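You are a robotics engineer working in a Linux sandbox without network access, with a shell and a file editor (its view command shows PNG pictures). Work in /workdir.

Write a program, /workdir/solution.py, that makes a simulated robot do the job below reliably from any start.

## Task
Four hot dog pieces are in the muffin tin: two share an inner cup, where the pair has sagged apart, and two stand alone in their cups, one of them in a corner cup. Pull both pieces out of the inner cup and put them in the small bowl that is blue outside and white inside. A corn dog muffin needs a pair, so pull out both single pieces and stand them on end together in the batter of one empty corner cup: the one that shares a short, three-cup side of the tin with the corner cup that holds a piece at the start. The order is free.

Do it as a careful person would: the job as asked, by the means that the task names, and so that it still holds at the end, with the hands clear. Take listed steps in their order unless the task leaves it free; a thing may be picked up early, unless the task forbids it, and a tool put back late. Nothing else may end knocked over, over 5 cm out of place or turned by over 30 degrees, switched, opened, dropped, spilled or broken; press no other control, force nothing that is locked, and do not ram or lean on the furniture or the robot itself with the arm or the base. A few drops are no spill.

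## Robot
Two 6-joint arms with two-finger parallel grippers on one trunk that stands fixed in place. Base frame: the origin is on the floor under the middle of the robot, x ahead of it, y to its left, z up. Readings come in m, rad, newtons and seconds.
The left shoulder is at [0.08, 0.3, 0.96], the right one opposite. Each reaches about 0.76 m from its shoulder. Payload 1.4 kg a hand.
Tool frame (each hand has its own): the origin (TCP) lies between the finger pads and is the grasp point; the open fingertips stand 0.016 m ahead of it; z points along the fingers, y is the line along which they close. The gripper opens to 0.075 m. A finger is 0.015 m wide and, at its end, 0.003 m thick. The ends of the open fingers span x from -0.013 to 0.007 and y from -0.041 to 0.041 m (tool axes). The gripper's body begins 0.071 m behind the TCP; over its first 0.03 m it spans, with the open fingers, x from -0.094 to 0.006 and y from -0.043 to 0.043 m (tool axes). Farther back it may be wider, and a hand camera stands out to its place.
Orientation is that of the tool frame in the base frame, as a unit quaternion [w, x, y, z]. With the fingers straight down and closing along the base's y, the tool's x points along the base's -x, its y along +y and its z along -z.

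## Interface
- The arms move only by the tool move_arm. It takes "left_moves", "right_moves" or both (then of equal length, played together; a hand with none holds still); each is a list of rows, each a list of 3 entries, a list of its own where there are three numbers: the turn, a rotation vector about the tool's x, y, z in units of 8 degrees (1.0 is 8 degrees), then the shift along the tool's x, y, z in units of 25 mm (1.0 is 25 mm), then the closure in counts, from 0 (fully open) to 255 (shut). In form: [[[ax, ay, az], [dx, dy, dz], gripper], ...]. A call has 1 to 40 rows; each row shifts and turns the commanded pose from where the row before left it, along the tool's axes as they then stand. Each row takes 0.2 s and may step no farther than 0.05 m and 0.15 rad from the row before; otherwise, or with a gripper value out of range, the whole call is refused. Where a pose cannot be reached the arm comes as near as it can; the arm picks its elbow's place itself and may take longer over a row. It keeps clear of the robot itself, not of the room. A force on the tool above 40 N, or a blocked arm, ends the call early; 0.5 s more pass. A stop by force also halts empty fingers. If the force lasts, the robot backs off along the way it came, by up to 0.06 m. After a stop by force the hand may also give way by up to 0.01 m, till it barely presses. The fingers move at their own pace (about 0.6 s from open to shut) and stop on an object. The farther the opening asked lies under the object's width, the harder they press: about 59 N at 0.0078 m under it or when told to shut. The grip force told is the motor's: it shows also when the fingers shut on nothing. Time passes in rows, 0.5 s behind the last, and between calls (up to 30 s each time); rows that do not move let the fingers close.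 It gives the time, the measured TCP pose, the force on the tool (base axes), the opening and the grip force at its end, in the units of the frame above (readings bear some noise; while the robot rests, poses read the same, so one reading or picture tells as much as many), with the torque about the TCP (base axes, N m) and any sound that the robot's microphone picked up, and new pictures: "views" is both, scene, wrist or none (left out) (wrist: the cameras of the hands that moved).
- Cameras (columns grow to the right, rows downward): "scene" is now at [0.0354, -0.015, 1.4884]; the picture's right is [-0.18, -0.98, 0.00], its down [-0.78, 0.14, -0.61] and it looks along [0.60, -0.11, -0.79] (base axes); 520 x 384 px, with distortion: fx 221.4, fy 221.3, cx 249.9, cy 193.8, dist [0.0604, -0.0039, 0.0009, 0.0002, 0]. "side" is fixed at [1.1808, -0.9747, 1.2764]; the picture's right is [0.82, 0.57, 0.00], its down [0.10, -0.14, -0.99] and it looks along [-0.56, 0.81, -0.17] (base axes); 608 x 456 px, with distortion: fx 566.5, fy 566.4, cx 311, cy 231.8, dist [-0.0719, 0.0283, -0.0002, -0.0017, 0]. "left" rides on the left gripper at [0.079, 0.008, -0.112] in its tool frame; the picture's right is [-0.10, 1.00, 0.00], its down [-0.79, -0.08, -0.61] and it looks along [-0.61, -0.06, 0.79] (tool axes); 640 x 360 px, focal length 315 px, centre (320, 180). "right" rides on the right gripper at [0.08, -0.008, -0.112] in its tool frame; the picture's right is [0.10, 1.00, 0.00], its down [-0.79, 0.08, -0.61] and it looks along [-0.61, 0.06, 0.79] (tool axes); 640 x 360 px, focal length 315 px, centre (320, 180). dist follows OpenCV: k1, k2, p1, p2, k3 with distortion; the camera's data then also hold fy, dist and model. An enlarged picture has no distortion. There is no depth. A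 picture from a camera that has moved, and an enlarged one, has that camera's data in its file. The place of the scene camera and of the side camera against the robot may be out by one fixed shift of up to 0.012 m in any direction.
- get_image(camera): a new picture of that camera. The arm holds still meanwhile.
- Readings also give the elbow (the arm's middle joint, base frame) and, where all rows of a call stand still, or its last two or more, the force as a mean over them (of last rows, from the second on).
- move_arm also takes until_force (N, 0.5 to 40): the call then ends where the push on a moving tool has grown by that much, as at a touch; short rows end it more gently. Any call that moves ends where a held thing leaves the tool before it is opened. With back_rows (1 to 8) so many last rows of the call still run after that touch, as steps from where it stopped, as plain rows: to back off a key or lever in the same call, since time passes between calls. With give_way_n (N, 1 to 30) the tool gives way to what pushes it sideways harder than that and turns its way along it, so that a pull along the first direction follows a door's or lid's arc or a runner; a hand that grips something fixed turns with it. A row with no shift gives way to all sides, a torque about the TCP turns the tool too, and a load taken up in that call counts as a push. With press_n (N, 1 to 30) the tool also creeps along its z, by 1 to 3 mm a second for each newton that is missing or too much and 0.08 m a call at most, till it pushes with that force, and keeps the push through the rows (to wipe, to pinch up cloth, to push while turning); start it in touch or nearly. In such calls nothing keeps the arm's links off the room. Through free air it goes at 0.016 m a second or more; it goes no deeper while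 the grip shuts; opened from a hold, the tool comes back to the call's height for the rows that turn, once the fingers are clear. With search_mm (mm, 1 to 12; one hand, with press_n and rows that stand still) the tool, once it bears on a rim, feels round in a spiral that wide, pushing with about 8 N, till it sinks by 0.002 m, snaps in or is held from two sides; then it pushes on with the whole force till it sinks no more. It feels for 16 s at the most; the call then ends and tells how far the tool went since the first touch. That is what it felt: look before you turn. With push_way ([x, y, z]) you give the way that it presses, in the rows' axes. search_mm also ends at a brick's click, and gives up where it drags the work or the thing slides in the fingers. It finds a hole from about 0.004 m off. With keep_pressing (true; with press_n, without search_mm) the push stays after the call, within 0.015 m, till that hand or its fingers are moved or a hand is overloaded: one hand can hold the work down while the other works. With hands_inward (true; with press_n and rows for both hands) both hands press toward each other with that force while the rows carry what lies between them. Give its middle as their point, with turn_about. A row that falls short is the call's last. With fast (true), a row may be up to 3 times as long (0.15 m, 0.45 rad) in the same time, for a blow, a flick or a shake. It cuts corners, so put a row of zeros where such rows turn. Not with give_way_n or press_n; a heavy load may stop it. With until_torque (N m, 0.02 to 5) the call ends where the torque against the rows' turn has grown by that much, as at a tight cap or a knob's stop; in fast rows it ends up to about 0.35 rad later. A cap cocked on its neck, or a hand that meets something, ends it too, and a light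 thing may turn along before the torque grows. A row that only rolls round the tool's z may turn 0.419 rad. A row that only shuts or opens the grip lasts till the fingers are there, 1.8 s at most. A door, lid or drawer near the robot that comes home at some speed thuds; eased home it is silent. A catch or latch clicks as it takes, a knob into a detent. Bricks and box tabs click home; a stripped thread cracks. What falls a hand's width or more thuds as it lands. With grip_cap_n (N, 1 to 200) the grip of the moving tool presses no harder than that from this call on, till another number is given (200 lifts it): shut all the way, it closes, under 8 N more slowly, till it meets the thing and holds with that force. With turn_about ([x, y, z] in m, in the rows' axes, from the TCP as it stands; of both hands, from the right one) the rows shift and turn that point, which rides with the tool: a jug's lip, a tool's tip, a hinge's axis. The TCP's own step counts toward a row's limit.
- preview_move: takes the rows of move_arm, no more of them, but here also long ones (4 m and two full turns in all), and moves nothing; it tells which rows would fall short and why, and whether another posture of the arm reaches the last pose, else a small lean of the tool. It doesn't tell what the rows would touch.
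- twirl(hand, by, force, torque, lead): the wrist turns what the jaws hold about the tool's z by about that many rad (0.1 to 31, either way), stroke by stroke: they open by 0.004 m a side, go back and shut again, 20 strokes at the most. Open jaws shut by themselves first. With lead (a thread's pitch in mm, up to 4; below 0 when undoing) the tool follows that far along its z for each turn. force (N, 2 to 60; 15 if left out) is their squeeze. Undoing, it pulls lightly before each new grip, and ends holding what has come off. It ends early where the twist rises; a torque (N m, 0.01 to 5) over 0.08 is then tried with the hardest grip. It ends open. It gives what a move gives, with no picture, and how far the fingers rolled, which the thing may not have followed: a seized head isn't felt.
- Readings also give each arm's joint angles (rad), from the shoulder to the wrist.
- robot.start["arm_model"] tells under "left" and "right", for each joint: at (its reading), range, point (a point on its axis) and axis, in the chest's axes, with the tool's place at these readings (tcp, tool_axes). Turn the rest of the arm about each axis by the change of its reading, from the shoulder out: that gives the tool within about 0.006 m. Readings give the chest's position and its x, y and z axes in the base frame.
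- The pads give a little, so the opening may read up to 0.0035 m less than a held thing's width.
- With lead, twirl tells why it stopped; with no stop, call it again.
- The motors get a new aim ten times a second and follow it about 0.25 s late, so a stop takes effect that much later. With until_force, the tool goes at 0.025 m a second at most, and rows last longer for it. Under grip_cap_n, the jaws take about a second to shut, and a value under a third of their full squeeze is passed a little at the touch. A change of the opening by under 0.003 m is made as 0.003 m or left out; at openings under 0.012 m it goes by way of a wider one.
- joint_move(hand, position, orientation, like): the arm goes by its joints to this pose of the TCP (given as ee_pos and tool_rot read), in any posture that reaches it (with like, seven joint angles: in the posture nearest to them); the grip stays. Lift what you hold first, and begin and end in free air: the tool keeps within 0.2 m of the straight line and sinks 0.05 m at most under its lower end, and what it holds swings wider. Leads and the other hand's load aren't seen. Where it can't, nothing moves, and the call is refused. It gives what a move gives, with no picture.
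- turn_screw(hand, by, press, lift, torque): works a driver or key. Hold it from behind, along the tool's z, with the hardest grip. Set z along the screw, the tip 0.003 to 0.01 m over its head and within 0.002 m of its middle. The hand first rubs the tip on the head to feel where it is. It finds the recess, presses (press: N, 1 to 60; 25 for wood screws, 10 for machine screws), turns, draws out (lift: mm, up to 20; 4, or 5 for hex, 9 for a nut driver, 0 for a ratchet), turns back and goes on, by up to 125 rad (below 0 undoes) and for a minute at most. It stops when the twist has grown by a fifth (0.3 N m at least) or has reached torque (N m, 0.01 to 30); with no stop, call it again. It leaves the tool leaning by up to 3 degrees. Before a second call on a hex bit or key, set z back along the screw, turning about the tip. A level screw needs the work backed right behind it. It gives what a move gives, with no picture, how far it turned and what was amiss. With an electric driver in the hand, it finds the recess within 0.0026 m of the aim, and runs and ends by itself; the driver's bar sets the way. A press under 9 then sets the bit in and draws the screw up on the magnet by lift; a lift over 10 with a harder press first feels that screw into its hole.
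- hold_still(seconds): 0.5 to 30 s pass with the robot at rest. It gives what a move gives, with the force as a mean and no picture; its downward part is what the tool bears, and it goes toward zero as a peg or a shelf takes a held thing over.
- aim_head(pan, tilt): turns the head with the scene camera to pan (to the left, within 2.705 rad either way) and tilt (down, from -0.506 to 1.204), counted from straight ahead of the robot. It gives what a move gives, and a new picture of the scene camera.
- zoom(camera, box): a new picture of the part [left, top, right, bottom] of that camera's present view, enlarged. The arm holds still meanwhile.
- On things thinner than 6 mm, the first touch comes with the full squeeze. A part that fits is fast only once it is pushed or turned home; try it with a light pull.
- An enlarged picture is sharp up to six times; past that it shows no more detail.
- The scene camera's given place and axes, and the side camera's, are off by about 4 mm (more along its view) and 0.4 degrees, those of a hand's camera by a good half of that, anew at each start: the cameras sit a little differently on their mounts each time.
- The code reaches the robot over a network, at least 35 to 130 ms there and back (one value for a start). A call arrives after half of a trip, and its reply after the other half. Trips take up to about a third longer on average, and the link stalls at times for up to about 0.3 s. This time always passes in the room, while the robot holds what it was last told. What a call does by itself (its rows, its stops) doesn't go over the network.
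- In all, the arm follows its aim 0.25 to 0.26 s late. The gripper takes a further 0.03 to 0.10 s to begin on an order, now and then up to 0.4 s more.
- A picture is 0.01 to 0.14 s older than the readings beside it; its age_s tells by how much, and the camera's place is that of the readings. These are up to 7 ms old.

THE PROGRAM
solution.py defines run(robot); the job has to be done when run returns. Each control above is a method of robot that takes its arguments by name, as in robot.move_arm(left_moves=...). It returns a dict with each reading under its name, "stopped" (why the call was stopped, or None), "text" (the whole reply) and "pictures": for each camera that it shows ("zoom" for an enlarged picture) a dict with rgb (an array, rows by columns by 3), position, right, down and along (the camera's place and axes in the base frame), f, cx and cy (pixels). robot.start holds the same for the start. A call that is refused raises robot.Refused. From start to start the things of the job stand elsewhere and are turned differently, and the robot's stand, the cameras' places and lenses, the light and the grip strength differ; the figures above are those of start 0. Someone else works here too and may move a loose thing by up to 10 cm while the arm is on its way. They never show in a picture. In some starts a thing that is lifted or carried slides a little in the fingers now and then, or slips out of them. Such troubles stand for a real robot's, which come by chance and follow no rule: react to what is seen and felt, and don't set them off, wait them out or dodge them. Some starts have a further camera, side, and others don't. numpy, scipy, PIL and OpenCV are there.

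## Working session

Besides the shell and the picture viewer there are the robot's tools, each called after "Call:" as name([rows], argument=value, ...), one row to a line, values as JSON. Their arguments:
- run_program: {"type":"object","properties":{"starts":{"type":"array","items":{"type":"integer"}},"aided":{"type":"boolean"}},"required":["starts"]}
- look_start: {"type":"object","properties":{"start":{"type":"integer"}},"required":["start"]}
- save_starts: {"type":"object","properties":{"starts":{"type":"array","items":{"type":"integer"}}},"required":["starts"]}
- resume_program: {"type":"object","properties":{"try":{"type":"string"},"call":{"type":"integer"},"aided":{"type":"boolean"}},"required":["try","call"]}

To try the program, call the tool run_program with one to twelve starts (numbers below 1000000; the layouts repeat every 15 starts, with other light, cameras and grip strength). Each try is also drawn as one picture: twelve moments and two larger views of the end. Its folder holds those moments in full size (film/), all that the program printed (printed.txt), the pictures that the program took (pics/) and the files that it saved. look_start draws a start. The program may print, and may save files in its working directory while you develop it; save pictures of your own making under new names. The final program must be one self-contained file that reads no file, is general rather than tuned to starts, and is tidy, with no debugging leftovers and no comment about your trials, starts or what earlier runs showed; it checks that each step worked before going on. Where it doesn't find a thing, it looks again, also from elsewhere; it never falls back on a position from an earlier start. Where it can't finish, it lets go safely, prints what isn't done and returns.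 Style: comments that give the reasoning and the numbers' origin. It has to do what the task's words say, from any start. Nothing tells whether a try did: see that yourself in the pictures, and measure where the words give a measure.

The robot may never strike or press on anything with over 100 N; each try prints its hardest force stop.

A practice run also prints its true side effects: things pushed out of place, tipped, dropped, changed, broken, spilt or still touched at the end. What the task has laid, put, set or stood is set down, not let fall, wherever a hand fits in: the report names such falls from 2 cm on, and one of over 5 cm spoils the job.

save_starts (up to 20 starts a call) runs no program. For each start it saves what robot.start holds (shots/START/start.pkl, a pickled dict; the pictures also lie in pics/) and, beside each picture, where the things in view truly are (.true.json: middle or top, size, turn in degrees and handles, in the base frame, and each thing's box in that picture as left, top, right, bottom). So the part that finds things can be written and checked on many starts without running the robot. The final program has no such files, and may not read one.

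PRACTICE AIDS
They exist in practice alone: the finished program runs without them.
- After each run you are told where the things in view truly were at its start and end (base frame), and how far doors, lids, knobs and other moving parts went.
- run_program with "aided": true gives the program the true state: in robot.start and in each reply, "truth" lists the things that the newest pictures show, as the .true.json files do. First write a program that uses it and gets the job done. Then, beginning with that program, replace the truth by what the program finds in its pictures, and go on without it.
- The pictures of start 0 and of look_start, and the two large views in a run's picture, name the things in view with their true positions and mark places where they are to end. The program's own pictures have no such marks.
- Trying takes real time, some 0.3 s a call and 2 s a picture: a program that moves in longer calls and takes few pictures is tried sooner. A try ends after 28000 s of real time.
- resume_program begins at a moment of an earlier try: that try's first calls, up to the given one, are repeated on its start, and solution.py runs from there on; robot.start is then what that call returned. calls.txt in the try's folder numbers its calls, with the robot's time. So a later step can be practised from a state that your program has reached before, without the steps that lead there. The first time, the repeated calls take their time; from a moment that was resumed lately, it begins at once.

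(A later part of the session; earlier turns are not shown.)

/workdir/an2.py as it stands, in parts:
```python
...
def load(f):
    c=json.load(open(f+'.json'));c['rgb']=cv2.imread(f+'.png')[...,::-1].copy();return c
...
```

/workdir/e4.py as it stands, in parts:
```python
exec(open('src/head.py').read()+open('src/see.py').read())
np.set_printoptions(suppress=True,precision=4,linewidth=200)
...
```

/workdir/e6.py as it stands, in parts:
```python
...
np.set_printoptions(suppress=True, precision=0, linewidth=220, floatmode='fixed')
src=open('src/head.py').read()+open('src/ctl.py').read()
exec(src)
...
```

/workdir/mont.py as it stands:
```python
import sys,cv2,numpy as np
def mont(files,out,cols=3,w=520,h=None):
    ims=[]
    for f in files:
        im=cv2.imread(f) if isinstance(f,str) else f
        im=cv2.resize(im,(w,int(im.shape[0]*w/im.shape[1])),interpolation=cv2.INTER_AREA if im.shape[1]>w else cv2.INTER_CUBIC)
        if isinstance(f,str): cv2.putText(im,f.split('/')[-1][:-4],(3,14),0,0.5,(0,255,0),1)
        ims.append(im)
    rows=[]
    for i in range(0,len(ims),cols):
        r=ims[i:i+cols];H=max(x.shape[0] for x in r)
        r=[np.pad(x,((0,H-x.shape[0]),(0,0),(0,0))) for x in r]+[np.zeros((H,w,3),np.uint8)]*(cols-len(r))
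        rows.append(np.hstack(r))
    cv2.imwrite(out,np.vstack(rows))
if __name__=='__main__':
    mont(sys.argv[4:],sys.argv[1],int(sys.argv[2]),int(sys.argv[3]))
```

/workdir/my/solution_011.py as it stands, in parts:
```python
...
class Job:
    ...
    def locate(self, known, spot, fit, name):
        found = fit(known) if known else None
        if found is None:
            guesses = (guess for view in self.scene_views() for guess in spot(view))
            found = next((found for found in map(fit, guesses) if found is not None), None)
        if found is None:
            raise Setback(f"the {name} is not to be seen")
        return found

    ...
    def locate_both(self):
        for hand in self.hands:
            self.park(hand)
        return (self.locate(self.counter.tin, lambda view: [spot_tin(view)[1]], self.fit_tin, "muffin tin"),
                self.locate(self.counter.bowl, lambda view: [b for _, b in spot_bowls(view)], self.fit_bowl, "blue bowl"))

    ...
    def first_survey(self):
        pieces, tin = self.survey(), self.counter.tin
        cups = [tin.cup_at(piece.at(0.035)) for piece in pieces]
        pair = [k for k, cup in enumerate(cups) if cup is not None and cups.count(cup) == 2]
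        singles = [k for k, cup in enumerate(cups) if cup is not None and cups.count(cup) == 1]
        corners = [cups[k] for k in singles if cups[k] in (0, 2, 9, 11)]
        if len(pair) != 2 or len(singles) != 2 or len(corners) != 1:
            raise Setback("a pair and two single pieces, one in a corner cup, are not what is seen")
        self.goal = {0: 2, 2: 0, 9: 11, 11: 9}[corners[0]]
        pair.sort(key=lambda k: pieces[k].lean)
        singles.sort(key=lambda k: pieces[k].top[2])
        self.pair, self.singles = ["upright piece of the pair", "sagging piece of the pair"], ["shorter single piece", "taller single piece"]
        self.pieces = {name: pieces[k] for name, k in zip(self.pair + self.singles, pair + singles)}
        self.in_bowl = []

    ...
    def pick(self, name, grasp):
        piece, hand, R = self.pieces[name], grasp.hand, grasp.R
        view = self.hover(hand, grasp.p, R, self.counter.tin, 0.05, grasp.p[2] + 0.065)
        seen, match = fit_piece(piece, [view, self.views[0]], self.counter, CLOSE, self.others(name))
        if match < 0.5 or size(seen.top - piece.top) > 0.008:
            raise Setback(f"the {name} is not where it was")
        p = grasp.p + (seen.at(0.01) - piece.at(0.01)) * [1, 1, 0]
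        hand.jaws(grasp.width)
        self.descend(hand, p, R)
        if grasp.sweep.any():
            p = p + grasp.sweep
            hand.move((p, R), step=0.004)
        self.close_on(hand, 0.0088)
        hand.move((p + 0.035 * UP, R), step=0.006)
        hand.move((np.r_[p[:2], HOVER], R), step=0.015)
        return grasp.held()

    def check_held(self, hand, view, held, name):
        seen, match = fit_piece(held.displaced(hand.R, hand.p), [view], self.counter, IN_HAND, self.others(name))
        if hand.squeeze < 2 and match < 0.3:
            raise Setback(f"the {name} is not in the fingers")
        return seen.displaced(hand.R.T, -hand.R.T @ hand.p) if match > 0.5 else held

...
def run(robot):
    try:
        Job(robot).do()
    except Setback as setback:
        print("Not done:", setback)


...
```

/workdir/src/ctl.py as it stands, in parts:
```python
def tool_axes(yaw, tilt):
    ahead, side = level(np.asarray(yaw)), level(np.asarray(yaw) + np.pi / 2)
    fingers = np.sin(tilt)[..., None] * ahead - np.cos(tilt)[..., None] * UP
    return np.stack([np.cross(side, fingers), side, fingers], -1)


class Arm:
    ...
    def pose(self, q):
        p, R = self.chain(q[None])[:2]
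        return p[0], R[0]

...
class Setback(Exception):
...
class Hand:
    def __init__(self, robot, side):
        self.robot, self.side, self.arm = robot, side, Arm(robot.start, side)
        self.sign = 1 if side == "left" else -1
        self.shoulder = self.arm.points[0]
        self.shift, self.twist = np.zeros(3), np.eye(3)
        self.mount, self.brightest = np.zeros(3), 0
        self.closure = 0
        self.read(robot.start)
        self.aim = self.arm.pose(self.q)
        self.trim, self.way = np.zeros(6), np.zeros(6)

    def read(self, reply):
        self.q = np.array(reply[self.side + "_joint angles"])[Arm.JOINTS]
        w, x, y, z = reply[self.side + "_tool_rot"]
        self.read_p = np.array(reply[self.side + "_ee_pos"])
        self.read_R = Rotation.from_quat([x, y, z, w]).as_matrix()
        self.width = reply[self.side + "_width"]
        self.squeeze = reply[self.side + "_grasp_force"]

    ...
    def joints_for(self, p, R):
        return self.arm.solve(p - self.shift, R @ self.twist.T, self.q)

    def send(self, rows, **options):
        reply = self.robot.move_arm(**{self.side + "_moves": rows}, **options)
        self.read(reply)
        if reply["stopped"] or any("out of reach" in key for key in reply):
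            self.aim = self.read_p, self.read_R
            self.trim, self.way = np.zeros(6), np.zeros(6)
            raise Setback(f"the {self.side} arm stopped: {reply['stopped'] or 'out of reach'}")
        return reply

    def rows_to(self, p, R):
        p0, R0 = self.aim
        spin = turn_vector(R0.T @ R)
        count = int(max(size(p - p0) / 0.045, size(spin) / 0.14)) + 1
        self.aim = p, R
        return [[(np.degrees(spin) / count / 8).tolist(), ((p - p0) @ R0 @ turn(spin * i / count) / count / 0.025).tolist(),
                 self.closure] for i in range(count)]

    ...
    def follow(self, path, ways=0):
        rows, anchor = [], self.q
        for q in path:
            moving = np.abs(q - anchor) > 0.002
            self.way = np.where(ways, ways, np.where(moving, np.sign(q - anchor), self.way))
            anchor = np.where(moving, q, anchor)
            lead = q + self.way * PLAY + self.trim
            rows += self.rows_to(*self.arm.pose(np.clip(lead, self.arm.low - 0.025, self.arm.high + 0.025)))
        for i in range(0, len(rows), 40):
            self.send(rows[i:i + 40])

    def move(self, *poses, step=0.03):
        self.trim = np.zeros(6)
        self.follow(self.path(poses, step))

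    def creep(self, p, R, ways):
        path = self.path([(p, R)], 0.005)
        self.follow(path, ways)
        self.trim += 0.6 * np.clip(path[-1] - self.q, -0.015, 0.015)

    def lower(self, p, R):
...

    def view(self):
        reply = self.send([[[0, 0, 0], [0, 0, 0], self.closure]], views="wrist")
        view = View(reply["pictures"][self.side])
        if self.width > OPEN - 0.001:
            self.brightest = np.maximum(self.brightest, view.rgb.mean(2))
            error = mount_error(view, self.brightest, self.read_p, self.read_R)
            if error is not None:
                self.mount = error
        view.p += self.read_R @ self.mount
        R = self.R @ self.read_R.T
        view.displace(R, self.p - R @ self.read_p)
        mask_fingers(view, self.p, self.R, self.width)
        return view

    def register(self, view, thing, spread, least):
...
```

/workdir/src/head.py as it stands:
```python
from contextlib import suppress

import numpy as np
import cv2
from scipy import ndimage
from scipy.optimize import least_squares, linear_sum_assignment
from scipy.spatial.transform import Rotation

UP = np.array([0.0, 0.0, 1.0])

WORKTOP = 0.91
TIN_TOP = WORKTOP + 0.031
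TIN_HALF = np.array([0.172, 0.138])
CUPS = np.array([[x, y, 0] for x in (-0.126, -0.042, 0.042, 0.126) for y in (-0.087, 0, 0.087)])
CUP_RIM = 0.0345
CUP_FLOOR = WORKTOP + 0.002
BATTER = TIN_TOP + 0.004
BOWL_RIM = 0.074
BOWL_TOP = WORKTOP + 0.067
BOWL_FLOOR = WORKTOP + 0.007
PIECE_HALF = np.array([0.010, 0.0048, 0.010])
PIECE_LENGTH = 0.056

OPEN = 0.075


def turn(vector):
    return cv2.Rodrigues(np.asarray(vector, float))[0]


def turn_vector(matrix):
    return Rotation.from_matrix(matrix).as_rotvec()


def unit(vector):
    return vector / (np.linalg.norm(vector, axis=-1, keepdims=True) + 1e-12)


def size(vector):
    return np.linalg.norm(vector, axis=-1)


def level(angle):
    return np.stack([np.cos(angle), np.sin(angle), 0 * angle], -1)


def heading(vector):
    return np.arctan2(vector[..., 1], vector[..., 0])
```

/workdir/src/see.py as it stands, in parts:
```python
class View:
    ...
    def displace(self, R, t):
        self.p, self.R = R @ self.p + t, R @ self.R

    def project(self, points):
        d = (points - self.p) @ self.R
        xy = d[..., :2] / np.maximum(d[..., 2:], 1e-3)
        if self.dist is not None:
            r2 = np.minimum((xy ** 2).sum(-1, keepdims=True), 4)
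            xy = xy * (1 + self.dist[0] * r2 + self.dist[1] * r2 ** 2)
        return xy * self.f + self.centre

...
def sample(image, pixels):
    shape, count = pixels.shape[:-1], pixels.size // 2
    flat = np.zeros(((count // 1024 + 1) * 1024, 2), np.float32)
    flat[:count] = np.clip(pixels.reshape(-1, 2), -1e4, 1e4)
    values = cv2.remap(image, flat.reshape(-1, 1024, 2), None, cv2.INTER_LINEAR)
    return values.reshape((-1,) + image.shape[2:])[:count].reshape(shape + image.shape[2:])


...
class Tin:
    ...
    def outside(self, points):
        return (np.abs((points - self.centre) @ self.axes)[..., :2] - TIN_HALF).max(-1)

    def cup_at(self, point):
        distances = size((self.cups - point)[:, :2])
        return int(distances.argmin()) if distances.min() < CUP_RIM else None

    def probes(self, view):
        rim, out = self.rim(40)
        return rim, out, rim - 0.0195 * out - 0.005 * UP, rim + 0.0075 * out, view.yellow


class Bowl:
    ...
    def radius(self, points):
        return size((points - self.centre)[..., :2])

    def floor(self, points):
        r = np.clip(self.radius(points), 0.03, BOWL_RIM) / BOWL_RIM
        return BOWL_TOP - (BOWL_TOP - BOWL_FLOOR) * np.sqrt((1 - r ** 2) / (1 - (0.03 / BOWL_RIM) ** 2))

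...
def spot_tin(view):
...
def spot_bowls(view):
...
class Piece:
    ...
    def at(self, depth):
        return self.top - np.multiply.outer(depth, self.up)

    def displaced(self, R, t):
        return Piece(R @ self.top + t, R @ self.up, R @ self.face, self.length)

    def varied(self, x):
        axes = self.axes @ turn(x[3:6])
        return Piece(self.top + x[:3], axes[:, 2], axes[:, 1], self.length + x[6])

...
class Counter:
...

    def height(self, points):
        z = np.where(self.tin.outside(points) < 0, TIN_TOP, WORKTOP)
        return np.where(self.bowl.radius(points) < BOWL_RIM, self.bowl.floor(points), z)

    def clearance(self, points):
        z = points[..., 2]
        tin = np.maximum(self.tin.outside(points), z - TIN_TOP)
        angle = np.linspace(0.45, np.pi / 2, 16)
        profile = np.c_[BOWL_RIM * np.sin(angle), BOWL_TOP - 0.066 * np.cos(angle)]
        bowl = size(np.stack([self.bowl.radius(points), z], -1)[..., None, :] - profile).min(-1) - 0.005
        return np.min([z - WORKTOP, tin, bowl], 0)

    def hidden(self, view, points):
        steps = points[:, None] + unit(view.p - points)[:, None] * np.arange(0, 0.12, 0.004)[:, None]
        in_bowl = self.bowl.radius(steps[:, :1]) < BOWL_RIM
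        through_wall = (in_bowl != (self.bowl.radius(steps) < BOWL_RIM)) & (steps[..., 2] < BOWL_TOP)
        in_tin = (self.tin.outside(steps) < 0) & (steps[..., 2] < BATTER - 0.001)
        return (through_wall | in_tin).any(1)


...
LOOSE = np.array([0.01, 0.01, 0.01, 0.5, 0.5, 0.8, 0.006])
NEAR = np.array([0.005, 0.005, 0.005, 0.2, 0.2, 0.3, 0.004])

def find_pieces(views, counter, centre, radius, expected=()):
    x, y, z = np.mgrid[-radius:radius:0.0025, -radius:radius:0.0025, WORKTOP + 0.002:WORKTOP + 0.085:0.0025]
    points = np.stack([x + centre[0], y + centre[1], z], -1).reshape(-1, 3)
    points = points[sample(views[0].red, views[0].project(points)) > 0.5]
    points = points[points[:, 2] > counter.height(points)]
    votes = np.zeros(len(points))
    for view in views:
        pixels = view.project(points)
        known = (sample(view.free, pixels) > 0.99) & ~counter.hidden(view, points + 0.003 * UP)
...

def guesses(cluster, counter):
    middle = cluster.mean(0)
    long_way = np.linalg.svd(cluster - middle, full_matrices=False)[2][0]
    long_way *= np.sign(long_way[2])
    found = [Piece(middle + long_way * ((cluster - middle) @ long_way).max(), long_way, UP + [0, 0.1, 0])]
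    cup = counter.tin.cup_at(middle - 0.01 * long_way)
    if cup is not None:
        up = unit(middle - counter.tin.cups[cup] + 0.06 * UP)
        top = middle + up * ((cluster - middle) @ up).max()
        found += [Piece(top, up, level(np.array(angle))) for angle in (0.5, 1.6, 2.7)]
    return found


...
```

Call:
run_program(starts=[2,4,8], aided=true)

```text
start 2: the program ran to its end; ended at 154 s after 124 calls; force stops 0; side effects: none; picture: runs/016_start2/film.png
truly, at the start (base frame, m): hot dog piece middle [0.684, 0.142, 0.943], turned 8.0 degrees; cereal bowl middle [0.624, -0.147, 0.944], turned -143.0 degrees; hot dog piece middle [0.674, 0.106, 0.942], turned 174.0 degrees; hot dog piece middle [0.603, 0.232, 0.941], turned 0.0 degrees; near row first muffin cup top [0.594, 0.046, 0.912], turned 0.0 degrees; hot dog piece middle [0.687, 0.234, 0.945], turned -14.0 degrees; muffin tin middle [0.72, 0.133, 0.925], turned 0.0 degrees
truly, at the end (base frame, m): hot dog piece middle [0.684, 0.142, 0.943], turned 8.0 degrees; cereal bowl middle [0.624, -0.147, 0.944], turned -143.0 degrees; hot dog piece middle [0.674, 0.106, 0.942], turned 174.0 degrees; hot dog piece middle [0.603, 0.232, 0.941], turned 0.0 degrees; near row first muffin cup top [0.594, 0.046, 0.912], turned 0.0 degrees; hot dog piece middle [0.687, 0.234, 0.945], turned -14.0 degrees
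l 0.7 -2 -4 -4 -2 0 1 [-0.4 -0.4  0.9] [ 0.1 -0.2  0.3]
l 1.0 -1 -3 -1 0 -1 [-1.1  0.2 -0.1] [-0.1 -0.  -0.1]
l 0.7 5 -4 -4 -5 [-0.4  0.4 -1.5] [0.2 0.4 0. ]
l 0.8 -5 -5 0 0 5 2 2 [-0.9  1.1  2.4] [-0.  -0.1  0.2]
l 0.9 0 -3 0 0 1 1 -2 [-0.7  0.5 -1.6] [-0.   0.2  0.2]
l 1.0 -2 -5 -1 0 -1 [-0.7 -0.4 -0.4] [0.3 0.1 0.2]
l 1.6 -2 0 0 0 -1 [-0.4  0.3  0.2] [0.  0.2 0.2]
l 1.6 -2 0 0 1 -1 [ 0.3  0.1 -0.3] [-0.  -0.1  0.3]
r 1.0 -1 2 -2 -1 -1 [-0.3 -0.   0.1] [-0.1  0.2  0.1]
r 1.1 -1 0 1 -3 [-0.4 -0.5  0.5] [0.1 0.1 0.1]
r 0.9 0 -4 2 1 -1 [-0.6 -0.3 -0.3] [-0.4  0.1 -0.1]
r 1.1 -3 -3 0 -1 0 0 [-1.4 -0.8 -0.1] [-0.1 -0.1 -0. ]
r 1.0 -3 4 1 -6 -3 -6 1 1 0 0 [-0.2 -0.1  0.2] [-0.   0.1 -0.1]
r 0.7 -3 -3 -3 0 0 [ 0.2 -0.6  0.8] [-0.   0.1 -0.1]
r 1.6 -4 -6 0 -1 -2 [ 0.8 -1.3 -0.6] [ 0.3  0.1 -0.1]
r 1.6 -4 -1 2 -2 [-0.3  0.8  1. ] [-0.1 -0.   0.1]

start 4: the program ran to its end; ended at 154 s after 121 calls; force stops 0; side effects: none; picture: runs/016_start4/film.png
truly, at the start (base frame, m): hot dog piece middle [0.583, 0.059, 0.943], turned 8.0 degrees; cereal bowl middle [0.556, -0.256, 0.944], turned 30.0 degrees; hot dog piece middle [0.573, 0.023, 0.942], turned 174.0 degrees; hot dog piece middle [0.502, 0.149, 0.941], turned 0.0 degrees; near row first muffin cup top [0.493, -0.037, 0.912], turned 0.0 degrees; hot dog piece middle [0.586, 0.151, 0.945], turned -14.0 degrees; muffin tin middle [0.619, 0.05, 0.925], turned 0.0 degrees
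truly, at the end (base frame, m): hot dog piece middle [0.583, 0.059, 0.943], turned 8.0 degrees; cereal bowl middle [0.645, -0.212, 0.944], turned 31.0 degrees; hot dog piece middle [0.573, 0.023, 0.942], turned 174.0 degrees; hot dog piece middle [0.502, 0.149, 0.941], turned 0.0 degrees; near row first muffin cup top [0.493, -0.037, 0.912], turned 0.0 degrees; hot dog piece middle [0.586, 0.151, 0.945], turned -14.0 degrees
truly, parts that move: dial turns from 0 (shut) to 355 (open) degrees: 0 at the start, 0 to 0 on the way, 0 at the end
l 0.7 -15 1 -3 [-1.6  0.9 -0.2] [0.2 0.6 0.1]
l 1.0 1 -1 -1 -1 -1 [-0.3 -0.4  0.1] [ 0.   0.3 -0. ]
l 0.7 2 -2 -1 -3 [-1.1 -1.1  0. ] [-0.   0.6 -0.1]
l 0.8 2 -2 -2 -5 [ 0.1 -0.5 -2.1] [ 0.3  0.7 -0. ]
l 0.9 1 -3 -1 2 0 [ 0.2 -0.2  0.8] [ 0.1 -0.  -0.2]
l 1.0 2 -2 0 0 -1 [-0.9 -0.8  0.2] [ 0.  -0.1 -0. ]
l 1.6 -2 1 1 -1 -4 0 1 -3 0 1 0 [-0.2 -0.4 -0.4] [ 0.  -0.2 -0.1]
l 1.6 -4 -3 4 0 -1 [-1.2 -0.7  0.5] [ 0.1  0.1 -0.1]
r 1.0 1 -2 -1 0 2 3 2 [0.  0.1 2.4] [ 0.1 -0.3  0.2]
r 1.1 -1 -2 2 1 -2 [ 0.6 -0.1 -1.2] [ 0.1  0.1 -0. ]
r 0.9 0 -1 -1 0 -3 [-0.1  0.2 -1.9] [-0.   0.2  0. ]
r 1.1 0 0 3 2 2 3 3 [-0.  -0.4  2.6] [ 0.2 -0.3 -0.3]
r 1.1 0 -1 0 1 -1 [-0.5 -0.4  0. ] [-0.2 -0.  -0. ]
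r 0.7 4 7 -4 -4 [ 0.3 -0.9 -1.3] [-0.3  0.6 -0. ]
r 1.6 -1 -1 1 3 0 0 [-0.6  1.7 -0.1] [ 0.2 -0.3  0.1]
r 1.6 -2 2 -2 -3 [-0.3  0.6  0.5] [-0.1  0.3  0.1]

start 8: the program ran to its end; ended at 147 s after 123 calls; force stops 0; side effects: none; picture: runs/016_start8/film.png
truly, at the start (base frame, m): hot dog piece middle [0.634, 0.09, 0.943], turned 8.0 degrees; cereal bowl middle [0.591, -0.232, 0.944], turned 3.0 degrees; hot dog piece middle [0.624, 0.054, 0.942], turned 174.0 degrees; hot dog piece middle [0.553, 0.18, 0.941], turned 0.0 degrees; near row first muffin cup top [0.544, -0.006, 0.912], turned 0.0 degrees; hot dog piece middle [0.637, 0.182, 0.945], turned -14.0 degrees; muffin tin middle [0.67, 0.081, 0.925], turned 0.0 degrees
truly, at the end (base frame, m): hot dog piece middle [0.634, 0.09, 0.943], turned 8.0 degrees; cereal bowl middle [0.591, -0.232, 0.944], turned 3.0 degrees; hot dog piece middle [0.624, 0.054, 0.942], turned 174.0 degrees; hot dog piece middle [0.553, 0.18, 0.941], turned 0.0 degrees; near row first muffin cup top [0.544, -0.006, 0.912], turned 0.0 degrees; hot dog piece middle [0.637, 0.182, 0.945], turned -14.0 degrees
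truly, parts that move: dial turns from 0 (shut) to 355 (open) degrees: 0 at the start, 0 to 0 on the way, 0 at the end
l 0.7 1 1 -8 0 -2 [-1.  -0.7 -1.9] [0.1 0.4 0.1]
l 1.0 -1 -5 1 1 0 [0.4 0.6 1.1] [-0.1  0.1  0.2]
l 0.7 -2 -5 -5 -4 [-0.9  0.3 -0.5] [ 0.1  0.5 -0.1]
l 0.8 -3 -3 -3 -2 [0.  0.1 1. ] [ 0.2  0.3 -0. ]
l 0.9 -1 -3 0 2 -3 [-0.6  0.8 -2.2] [0.2 0.2 0. ]
l 1.0 -2 -2 -2 0 0 -1 [ 0.3  0.1 -0.7] [-0.1 -0.3 -0. ]
l 1.6 -4 1 1 -2 [ 0.9 -0.1  1. ] [-0.1  0.1 -0.3]
l 1.6 -3 -2 -1 -2 0 2 0 [-0.1 -0.6 -0.2] [ 0.  -0.4 -0.2]
r 1.0 -5 1 -3 0 -1 [ 0.6 -0.2  0.2] [-0.1  0.   0.3]
r 1.1 -2 -3 1 0 0 2 1 [ 0.8 -0.4  0.9] [ 0.1 -0.1 -0.1]
r 0.9 -4 -1 1 0 3 5 1 [0.3 0.9 0.9] [ 0.1 -0.2  0.1]
r 1.0 -2 0 -3 0 0 [-0.  0.  1.] [ 0.   0.1 -0.1]
r 1.0 -3 -6 3 -1 1 3 1 [ 0.4 -0.3  1.4] [-0.1 -0.2  0.1]
r 0.7 1 1 -3 -1 0 [-0.3  0.2  0.6] [ 0.1  0.2 -0. ]
r 1.6 -3 1 0 -1 -2 [ 0.2  0.2 -1.3] [ 0.   0.  -0.1]
r 1.6 -4 0 0 1 1 -1 [-0.  -0.7 -0.9] [-0.1 -0.  -0.2]
```

```bash
cd /workdir
python3 mont.py my/m.png 3 520 shots/0/pics/*scene.png shots/10/pics/*scene.png shots/3/pics/*scene.png shots/5/pics/*scene.png shots/13/pics/*scene.png shots/14/pics/*scene.png; python3 e5.py 2>&1 | tail -32 | cut -c1-200
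```

```text
    C l cup    0.1   -6/40  -10/38 | r cup    5.5   29/63    1/63 | 
    D l cup    0.2  -19/48  -10/39 | r cup    inf    -       -    | 2.3s
9 [0.67  0.043] [0.568, -0.251] 
    A l bowl   inf    -       -    | r bowl   5.3   31/55   21/60 | l cup    0.7   -1/50  -13/44 | r cup    5.2   31/55   -2/47 | 
    B l bowl   inf    -       -    | r bowl  46.4   28/52  -39/55 | l cup    2.7  -13/50    2/50 | r cup   46.0   28/52   -2/52 | 
    C l cup    0.2  -10/45  -13/43 | r cup    1.9   19/60   -2/60 | 
    D l cup    0.5  -22/50  -28/41 | r cup    inf    -       -    | 2.6s
10 [ 0.67  -0.056] [0.536, -0.358] 
    A l bowl   inf    -       -    | r bowl   0.4    9/50   -7/60 | l cup    7.5  -32/55  -42/54 | r cup    0.3    9/50    3/43 | 
    B l bowl   inf    -       -    | r bowl   1.7   -3/48  -52/55 | l cup    inf    -       -    | r cup    1.5   -3/48    3/48 | 
    C l cup    0.8   -5/58  -27/55 | r cup    0.4   -3/52    3/51 | 
    D l cup    2.4  -39/65  -35/56 | r cup    inf    -       -    | 2.3s
11 [0.67  0.148] [0.599, -0.207] 
    A l bowl   inf    -       -    | r bowl   inf    -       -    | l cup    0.1    8/45    4/38 | r cup    inf    -       -    | 
    B l bowl   inf    -       -    | r bowl   inf    -       -    | l cup    0.7   -4/43    4/43 | r cup    inf    -       -    | 
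    C l cup    0.0   -6/35    4/33 | r cup    inf    -       -    | 
    D l cup    0.0  -20/40   -4/32 | r cup    inf    -       -    | 2.5s
12 [ 0.67  -0.097] [0.627, -0.399] 
    A l bowl   inf    -       -    | r bowl   0.2   13/45   20/55 | l cup    inf    -       -    | r cup    0.2   13/45   -2/38 | 
    B l bowl   inf    -       -    | r bowl   1.1   -6/48  -25/55 | l cup    inf    -       -    | r cup    0.9   -6/48   -2/48 | 
    C l cup    2.5   -8/63  -38/60 | r cup    0.2   -6/45   -2/43 | 
    D l cup    4.2  -34/65  -38/60 | r cup    3.7   13/55   -2/51 | 2.3s
13 [0.673 0.15 ] [0.538, -0.195] 
    A l bowl   0.2    8/45  -46/60 | r bowl   inf    -       -    | l cup    0.1    8/45   -3/38 | r cup    inf    -       -    | 
    B l bowl   5.9   -4/52  -46/60 | r bowl   inf    -       -    | l cup    0.8   -4/43   -3/43 | r cup    inf    -       -    | 
    C l cup    0.0   -6/35   -3/33 | r cup    inf    -       -    | 
    D l cup    0.1  -20/43   -3/34 | r cup    inf    -       -    | 2.2s
14 [0.622 0.1  ] [0.616, -0.196] 
    A l bowl   inf    -       -    | r bowl   4.1   30/55   26/60 | l cup    0.0   10/40   -3/33 | r cup    4.0   30/55   -2/47 | 
    B l bowl   inf    -       -    | r bowl  17.4   20/52  -34/55 | l cup    0.8   -3/38   -3/38 | r cup   17.0   20/52   -2/52 | 
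    C l cup    0.0   -5/35   -3/33 | r cup    3.0   26/60   -2/60 | 
    D l cup    0.0  -18/38   -3/29 | r cup    inf    -       -    | 3.8s
```

View /workdir/my/m.png

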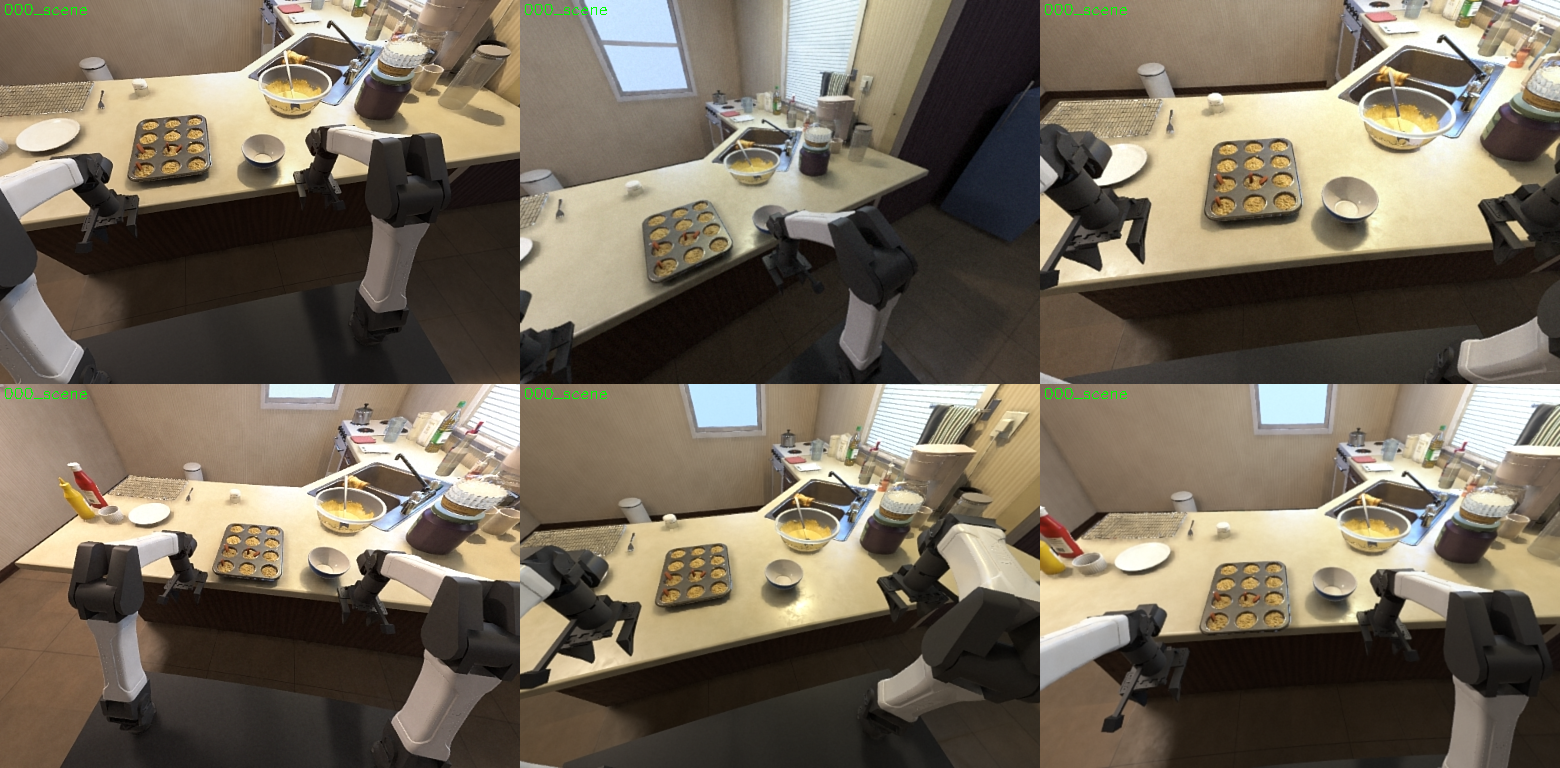

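```bash
cd /workdir && sed -n '/^Setback: the shorter/,/^PICK #179/p' runs/011_start5/log.txt | cut -c1-150 | head -42; echo; sed -n '/^PICK #16/,/^PICK #72/p' runs/011_start9/log.txt | grep -v "reg\|jaws" | cut -c1-150 | head -30
```

```text
Setback: the shorter single piece is not in the fingers
   reg left Tin True q0.84 d[-0.3  6.3 -4.1] r[ 4.4 -2.4 -0.6] shift [ 4.6 -4.  -4.2] mnt [ 5.8  0.6 -2.6] -44/36
   reg right Tin True q0.58 d[-2.2  0.4  3.8] r[ 0.6 -3.   0.4] shift [ 7.8 -8.8 -4.7] mnt [-2.6  1.4 -0. ] 49/47
 survey #150 t=238 [0.674 0.086] -0.1 [ 0.599 -0.219]
      [-120.5   98.4  982. ] up[-0.09  0.02  1.  ] f89 L56
      [-33.7 103.6 973.3] up[-0.08  0.17  0.98] f17 L56
PICK #150 left shorter single piece [-121.5   98.1  975.4] 2/43 0.034 [0. 0. 0.]
   reg left Tin True q0.69 d[-0.6 -3.   5.2] r[-3.9 -1.4  0.3] shift [ 5.1 -0.7 -9.2] mnt [ 5.3  0.5 -2.1] 2/41
   at#159 left [0.554 0.186 0.975] 2/43 err [ 0.3  0.1 -1.8] [-0. -0. -0.] q4 1.55 F [4.9, -2.3, 2.9]
     jaws #161 0.0081 -> 0.0088 F 5.4
   grip w 0.0088 F 5.4
      > hotC [-119.   98.  990.] yaw 3.0 tilt 4 [0.962, 1.018]
      > hotC [-120.   98. 1033.] yaw 3.0 tilt 4 [1.005, 1.061]
   lifted w 0.0088 F 4.8 match 0.89 [-119.5   99.7  982. ] up[-0.1   0.01  1.  ] f87 L56
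PUT #163 left shorter single piece 0
      > hotC [-177.  -73. 1036.] yaw 0.0 tilt 2 [1.009, 1.064]
   reg left Tin True q0.70 d[ 0.1 -2.8 -0.3] r[-1.5  0.3 -0.3] shift [ 5.   2.1 -8.8] mnt [ 5.3  0.5 -2.1] -1/38
   held F 4.9 match 0.90 foot [36.   0.  49.9] -> [24.  -1.3 53.7] world mid [-170.3  -73.3 1028.8] lean 10
      > hotC [-131.  -75. 1020.] yaw -16.0 tilt 3 [0.993, 1.048]
      > hotC [-135.  -73.  993.] yaw -16.0 tilt 6 [0.965, 1.022]
      > hotC [-134.  -73.  956.] yaw -15.0 tilt 9 [0.928, 0.984]
      > hotC [-133.  -73.  947.] yaw -15.0 tilt 8 [0.919, 0.975]
      > hotC [-134.  -73.  951.] yaw -15.0 tilt 8 [0.922, 0.979]
      > hotC [-128.  -77.  958.] yaw -15.0 tilt 6 [0.93, 0.986]
      > hotC [-133.  -74.  951.] yaw -15.0 tilt 8 [0.923, 0.98]
   at#172 left [0.544 0.013 0.97 ] -17/32 err [-1.  -0.3 -0.1] [ 0.1  0.2 -0.1] q4 0.73 F [10.1, -5.9, 2.6]
      > hotC [-130.  -74.  951.] yaw -16.0 tilt 14 [0.922, 0.98]
      > hotC [-115.  -77.  938.] yaw -38.0 tilt 66 [0.917, 0.959]
 checked #179 t=277 [ 0.599 -0.219] 
      [-127.   -77.3  978.2] up[-0.06 -0.01  1.  ] f68 L66
PICK #179 left taller single piece [-33.6 103.1 966.4] -56/52 0.034 [0. 0. 0.]

PICK #16 right upright piece of the pair [-39.    4.9 964.1] 24/55 0.034 [0. 0. 0.]
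   at#25 right [0.636 0.056 0.964] 24/55 err [1.1 0.5 1.9] [ 0.3 -0.4  0.2] q4 0.64 F [-6.5, -2.9, -0.1]
      > hotA [-37.  11. 943.] yaw 26.0 tilt 6 [0.913, 0.973]
   grip w 0.0075 F 28.6
      > hotA [-59.   9. 943.] yaw 66.0 tilt 71 [0.923, 0.963]
   lifted w 0.0091 F 0.1 match 0.90 [-38.7   4.8 971.5] up[-0.14 -0.12  0.98] f95 L56
PUT #29 right upright piece of the pair None
Setback: the upright piece of the pair is not in the fingers
 survey #42 t=75 [0.676 0.05 ] 0.4 [ 0.576 -0.246]
      [-46.5  12.3 957. ] up[0.22 0.05 0.97] f39 L56
      [-45.3 -42.5 959.8] up[ 0.03 -0.67  0.75] f110 L56
      [-118.5   98.8  967.1] up[-0.13  0.03  0.99] f88 L56
      [-36.9 102.8 974.4] up[-0.19  0.11  0.97] f76 L56
      [-84.3   5.7 953.6] up[-0.95 -0.05  0.32] f105 L61
PICK #42 left upright piece of the pair [-50.9  13.  959.8] -38/45 0.034 [0. 0. 0.]
   at#51 left [0.625 0.062 0.96 ] -38/45 err [-0.7 -1.6 -0.7] [-0.1 -0.1 -0.1] q4 0.88 F [5.4, -2.8, 0.8]
      > hotA [-59.   6. 942.] yaw 65.0 tilt 69 [0.922, 0.962]
      > hotA [-60.   6. 941.] yaw 60.0 tilt 64 [0.919, 0.963]
      > hotA [-60.   8. 941.] yaw 54.0 tilt 64 [0.919, 0.964]
Setback: the fingers met nothing
 survey #72 t=123 [0.676 0.05 ] 0.4 [ 0.576 -0.246]
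      [-47.8   9.9 954.8] up[ 0.53 -0.03  0.85] f25 L56
      [-43.7 -42.5 958.9] up[ 0.17 -0.7   0.69] f108 L56
      [-118.6   98.8  967. ] up[-0.15  0.03  0.99] f87 L56
      [-36.7 102.8 974.3] up[-0.21  0.1   0.97] f75 L56
      [-83.4   9.2 954.7] up[-0.9   0.13  0.41] f105 L59
PICK #72 left upright piece of the pair [-54.4  12.1 958.8] -68/52 0.048 [ 0.    -0.006 -0.   ]
```

```bash
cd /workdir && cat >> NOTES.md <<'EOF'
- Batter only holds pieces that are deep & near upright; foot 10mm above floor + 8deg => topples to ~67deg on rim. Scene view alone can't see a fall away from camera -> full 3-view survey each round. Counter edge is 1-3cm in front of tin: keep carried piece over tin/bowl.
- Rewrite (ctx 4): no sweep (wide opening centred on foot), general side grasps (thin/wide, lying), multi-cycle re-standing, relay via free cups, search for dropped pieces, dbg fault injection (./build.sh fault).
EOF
cp -r src my/src_011
python3 - <<'EOF'
s=open('src/see.py').read()
s=s.replace('''    def probes(self, view):
        rim, out = self.rim(40)
''','''    def surface(self, points):
        offset = (points - self.centre) @ self.axes
        x, y = (np.abs(offset[..., k, None] - np.unique(CUPS[:, k])).min(-1) for k in (0, 1))
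        return TIN_TOP - np.clip(1.5 * (CUP_RIM - 0.007 - np.hypot(x, y)), 0, 0.008)

    def probes(self, view):
        rim, out = self.rim(40)
''')
s=s.replace('''    def probes(self, view):
        rim, out = self.rim(60)
''','''    def red_area(self, view):
        inside = np.zeros_like(view.red)
        cv2.fillConvexPoly(inside, view.project(self.rim(40)[0]).astype(np.int32), 1)
        return (view.red * inside > 0.7).sum() * (size(self.centre - view.p) / view.f) ** 2

    def probes(self, view):
        rim, out = self.rim(60)
''')
s=s.replace('''    def varied(self, x):
''','''    def reversed(self):
        return Piece(self.foot, -self.up, self.face, self.length)

    def half_width(self, direction):
        return size(direction @ self.axes[:, :2] * PIECE_HALF[:2])

    def varied(self, x):
''')
a=s.index('    def height(self, points):'); b=s.index('    def hidden(')
s=s[:a]+'''    def height(self, points):
        z = np.where(self.tin.outside(points) < 0.003, self.tin.surface(points), WORKTOP)
        return np.where(self.bowl.radius(points) < BOWL_RIM, self.bowl.floor(points), z)

    def clearance(self, points):
        r, z = self.bowl.radius(points), points[..., 2]
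        tin = np.maximum(self.tin.outside(points), z - self.tin.surface(points))
        angle = np.linspace(0.45, np.pi / 2, 16)
        profile = np.c_[BOWL_RIM * np.sin(angle), BOWL_TOP - 0.066 * np.cos(angle)]
        wall = size(np.stack([r, np.where(r > BOWL_RIM, np.maximum(z, BOWL_TOP), z)], -1)[..., None, :] - profile)
        return np.min([z - WORKTOP, tin, wall.min(-1) - 0.005], 0)

'''+s[b:]
a=s.index('def find_pieces('); b=s.index('def guesses(')
s=s[:a]+'''def red_points(views, counter, centre, radius):
    x, y, z = np.mgrid[-radius:radius:0.0025, -radius:radius:0.0025, WORKTOP + 0.002:WORKTOP + 0.085:0.0025]
    points = np.stack([x + centre[0], y + centre[1], z], -1).reshape(-1, 3)
    points = points[sum(sample(view.red * view.free, view.project(points)) > 0.5 for view in views) >= 2]
    points = points[(points[:, 2] > counter.height(points)) & (counter.bowl.radius(points) > BOWL_RIM - 0.025)]
    for view in views:
        pixels = view.project(points)
        in_sight = (sample(view.free, pixels) > 0.99) & ~counter.hidden(view, points + 0.003 * UP)
        points = points[~in_sight | (sample(view.red, pixels) > 0.5)]
    return points


def rests(piece, counter):
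    axis = piece.at(np.linspace(0, piece.length, 12))
    in_bowl = counter.bowl.radius(piece.middle) < BOWL_RIM - 0.005
    return not in_bowl and (axis[:, 2] - counter.height(axis)).min() < 0.012


def find_pieces(views, counter, centre, radius, expected=()):
    def refit(pieces, spread, least):
        pieces = list(pieces)
        matches = [0] * len(pieces)
        for k in 2 * list(range(len(pieces))):
            pieces[k], matches[k] = fit_piece(pieces[k], views, counter, spread, pieces[:k] + pieces[k + 1:])
        if matches and min(matches) < least:
            del pieces[np.argmin(matches)]
            return refit(pieces, spread, least)
        return pieces

    points, pieces = red_points(views, counter, centre, radius), refit(expected, NEAR, 0.72)
    sure = len(pieces)
    for piece in pieces:
        points = points[piece.distance(points) > 0.005]
    for _ in range(12):
        if len(points) < 25:
            break
        sparse = points[::len(points) // 400 + 1]
        crowd = (size(sparse[:, None] - sparse) < 0.012).sum(1)
        near = size(points - sparse[crowd.argmax()]) < 0.025
        fits = [fit_piece(guess, views, counter, LOOSE, pieces) for guess in guesses(points[near], counter)]
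        piece, match = max(fits, key=lambda fit: fit[1])
        explained = piece.distance(points) < 0.005
        if match > 0.5 and explained.sum() > 20 and rests(piece, counter):
            pieces.append(piece if piece.up[2] > 0 else piece.reversed())
            points = points[~explained]
        else:
            points = points[~near]
    return pieces if len(pieces) == sure else refit(pieces, NEAR, 0.5)


'''+s[b:]
open('src/see.py','w').write(s)

s=open('src/ctl.py').read()
a=s.index('    def send('); b=s.index('    def rows_to(')
s=s[:a]+'''    def send(self, rows, **options):
        try:
            reply = self.robot.move_arm(**{self.side + "_moves": rows}, **options)
        except self.robot.Refused as refusal:
            self.aim = self.sent_aim
            raise Setback(f"the {self.side} arm refused a move: {refusal}") from None
        self.read(reply)
        self.sent_aim = self.aim
        if reply["stopped"] or any("out of reach" in key for key in reply):
            self.aim = self.sent_aim = self.read_p, self.read_R
            raise Setback(reply["stopped"] or f"a pose is out of the {self.side} arm's reach")
        return reply

'''+s[b:]
s=s.replace('''        self.aim = self.arm.pose(self.q)
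        self.trim, self.way = np.zeros(6), np.zeros(6)
''','''        self.aim = self.sent_aim = self.arm.pose(self.q)
        self.trim, self.way, self.downward = np.zeros((3, 6))
''')
s=s.replace('''        for i in range(0, len(rows), 40):
            self.send(rows[i:i + 40])
''','''            if len(rows) > 30:
                self.send(rows)
                rows = []
        if rows:
            self.send(rows)
''')
a=s.index('    def creep('); b=s.index('    def view(')
s=s[:a]+'''    def creep(self, p, R, heights=(0.001, 0, 0)):
        for height in heights:
            if self.p[2] - p[2] > max(height, 0.0012):
                path = self.path([(p + height * UP, R)], 0.005)
                self.follow(path, self.downward)
                self.trim = self.trim + 0.6 * np.clip(path[-1] - self.q, -0.015, 0.015)

    def lower(self, p, R):
        above, there = self.joints_for(np.array([p + 0.012 * UP, p]), np.array([R, R]))[0]
        self.downward = np.sign(there - above) * (np.abs(there - above) > 0.005)
        for _ in range(3):
            self.move((p + 0.03 * UP, R), step=0.015)
            self.creep(p, R, (0.018, 0.009, 0.003, 0.001, 0, 0))
            if self.p[2] - p[2] > -0.0025:
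                break

    def rise(self):
        p, R = self.p, self.R
        if p[2] < HOVER - 0.035:
            self.move((p + 0.03 * UP, R), step=0.006)
        if p[2] < HOVER - 0.01:
            self.move((np.r_[p[:2], HOVER], R), step=0.015)

    def jaws(self, *widths):
        closures = [int(round(255 * (1 - np.clip(width / OPEN, 0, 1)))) for width in widths]
        self.closure = closures[-1]
        try:
            self.send([[[0, 0, 0], [0, 0, 0], closure] for closure in closures])
        except Setback:
            with suppress(Setback):
                self.send([[[0, 0, 0], [0, 0, 0], self.closure]])

    def narrow(self, width):
        self.jaws(*np.arange(self.width - 0.005, width + 0.003, -0.005), width)

    def steady_squeeze(self):
        for _ in range(6):
            width, squeeze = self.width, self.squeeze
            self.read(self.robot.hold_still(seconds=0.5))
            if abs(self.width - width) < 0.0005 and abs(self.squeeze - squeeze) < 2.5 and not 20 < squeeze < 45:
                break
        return self.squeeze

    def pinch(self, across):
        asks = THIN_ASKS if not across else WIDE_ASKS + THIN_ASKS
        if not across:
            self.narrow(asks[0] + 0.0047)
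            if self.squeeze > 16 and self.steady_squeeze() > 16:
                asks = WIDE_ASKS + THIN_ASKS
        for ask in asks:
            for _ in range(3):
                if abs(self.width - ask - 0.0047) > 0.002:
                    self.narrow(ask + 0.0047)
                self.jaws(ask)
                if self.squeeze < 45 and self.steady_squeeze() < 18:
                    break
                ask += 0.0006
            if self.squeeze > 3:
                return
        raise Setback("the fingers met nothing")

'''+s[b:]
s=s.replace('''PLAY = ''','''THIN_ASKS = [0.0081, 0.0078, 0.0074, 0.0069]
WIDE_ASKS = [0.0190, 0.0178, 0.0165]
HOVER = WORKTOP + 0.14
PLAY = ''')
open('src/ctl.py','w').write(s)
EOF
cat > src/job.py <<'EOF'


TIP = np.array([0.007, 0, 0.016])
CAMERA = np.array([0.079, 0, -0.112])
TILTS = np.radians(np.arange(10, 66, 2.5))
SWINGS = np.radians(np.arange(-52.5, 53, 7.5))
FINGER_POINTS = 64
UPRIGHT = 0.35
FLAT = 0.95


def pad_point(depth):
    return np.array([0.004, 0, 0.016]) - np.multiply.outer(depth, [0.37, 0, 0.93])


def hand_points(width):
    back = np.array([0, 0.006, 0.013, 0.022, 0.033, 0.046, 0.06, 0.078])
    fingers = [np.c_[x, side * (width / 2 + thickness), 0.016 - back] for side in (1, -1)
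               for x in (0.007 + 0 * back, 0.001 - 0.9 * back) for thickness in (0 * back, 0.003 + 0.27 * back)]
    body = [[0.006, y, z] for y in (-0.043, -0.02, 0, 0.02, 0.043) for z in (-0.071, -0.1, -0.13)]
    stalk = [[x, 0, -0.118] for x in (0.025, 0.045, 0.065)]
    camera = [[0.083, y, -0.118] for y in (-0.018, 0, 0.018)]
    points = np.concatenate(fingers + [body, stalk, camera])
    radii = 0.001 + 0.05 * size((points - TIP)[:, ::2])
    radii[-3:] += 0.014
    return points, radii


def grid(*values):
    return [v.ravel() for v in np.meshgrid(*values)]


def off_line(a, b):
    return np.abs((a - b + np.pi / 2) % np.pi - np.pi / 2)


def cheapest(cost, p, R):
    return cost.min(), p[cost.argmin()], R[cost.argmin()]


class Grasp:
    def __init__(self, hand, piece, p, R, opening, across):
        self.hand, self.piece, self.p, self.R, self.opening, self.across = hand, piece, p, R, opening, across

    def held(self):
        piece, closing = self.piece, np.array([0.0, 1, 0])
        depth = piece.length if piece.lean < FLAT else 0.01
        pivot, up = (piece.at(depth) - self.p) @ self.R * [1, 0, 1], unit(piece.up @ self.R * [1, 0, 1])
        return Piece(pivot + depth * up, up, np.cross(up, closing) if self.across else closing, piece.length)


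class Planner:
    def __init__(self, hands, counter):
        self.hands, self.counter = hands, counter
        self.pieces, self.pair, self.singles, self.goal = {}, [], [], None
        self.in_bowl = []

    def others(self, *names):
        return [piece for name, piece in self.pieces.items() if name not in names]

    def cup_of(self, piece):
        return self.counter.tin.cup_at(piece.at(0.7 * piece.length))

    def reach_cost(self, hand, p, R):
        q, miss = hand.joints_for(p, R)
        return np.where((miss < 0.001) & (q[:, 2] > 0.56), (np.maximum(0.85 - q[:, 2], 0) / 0.2) ** 2, np.inf)

    def pose_cost(self, cost, hand, p, R, width, pieces):
        cost = np.where(cost < 60, cost, np.inf)
        live = np.flatnonzero(np.isfinite(cost))
        points, radii = hand_points(width)
        points = p[live, None] + points @ R[live].transpose(0, 2, 1)
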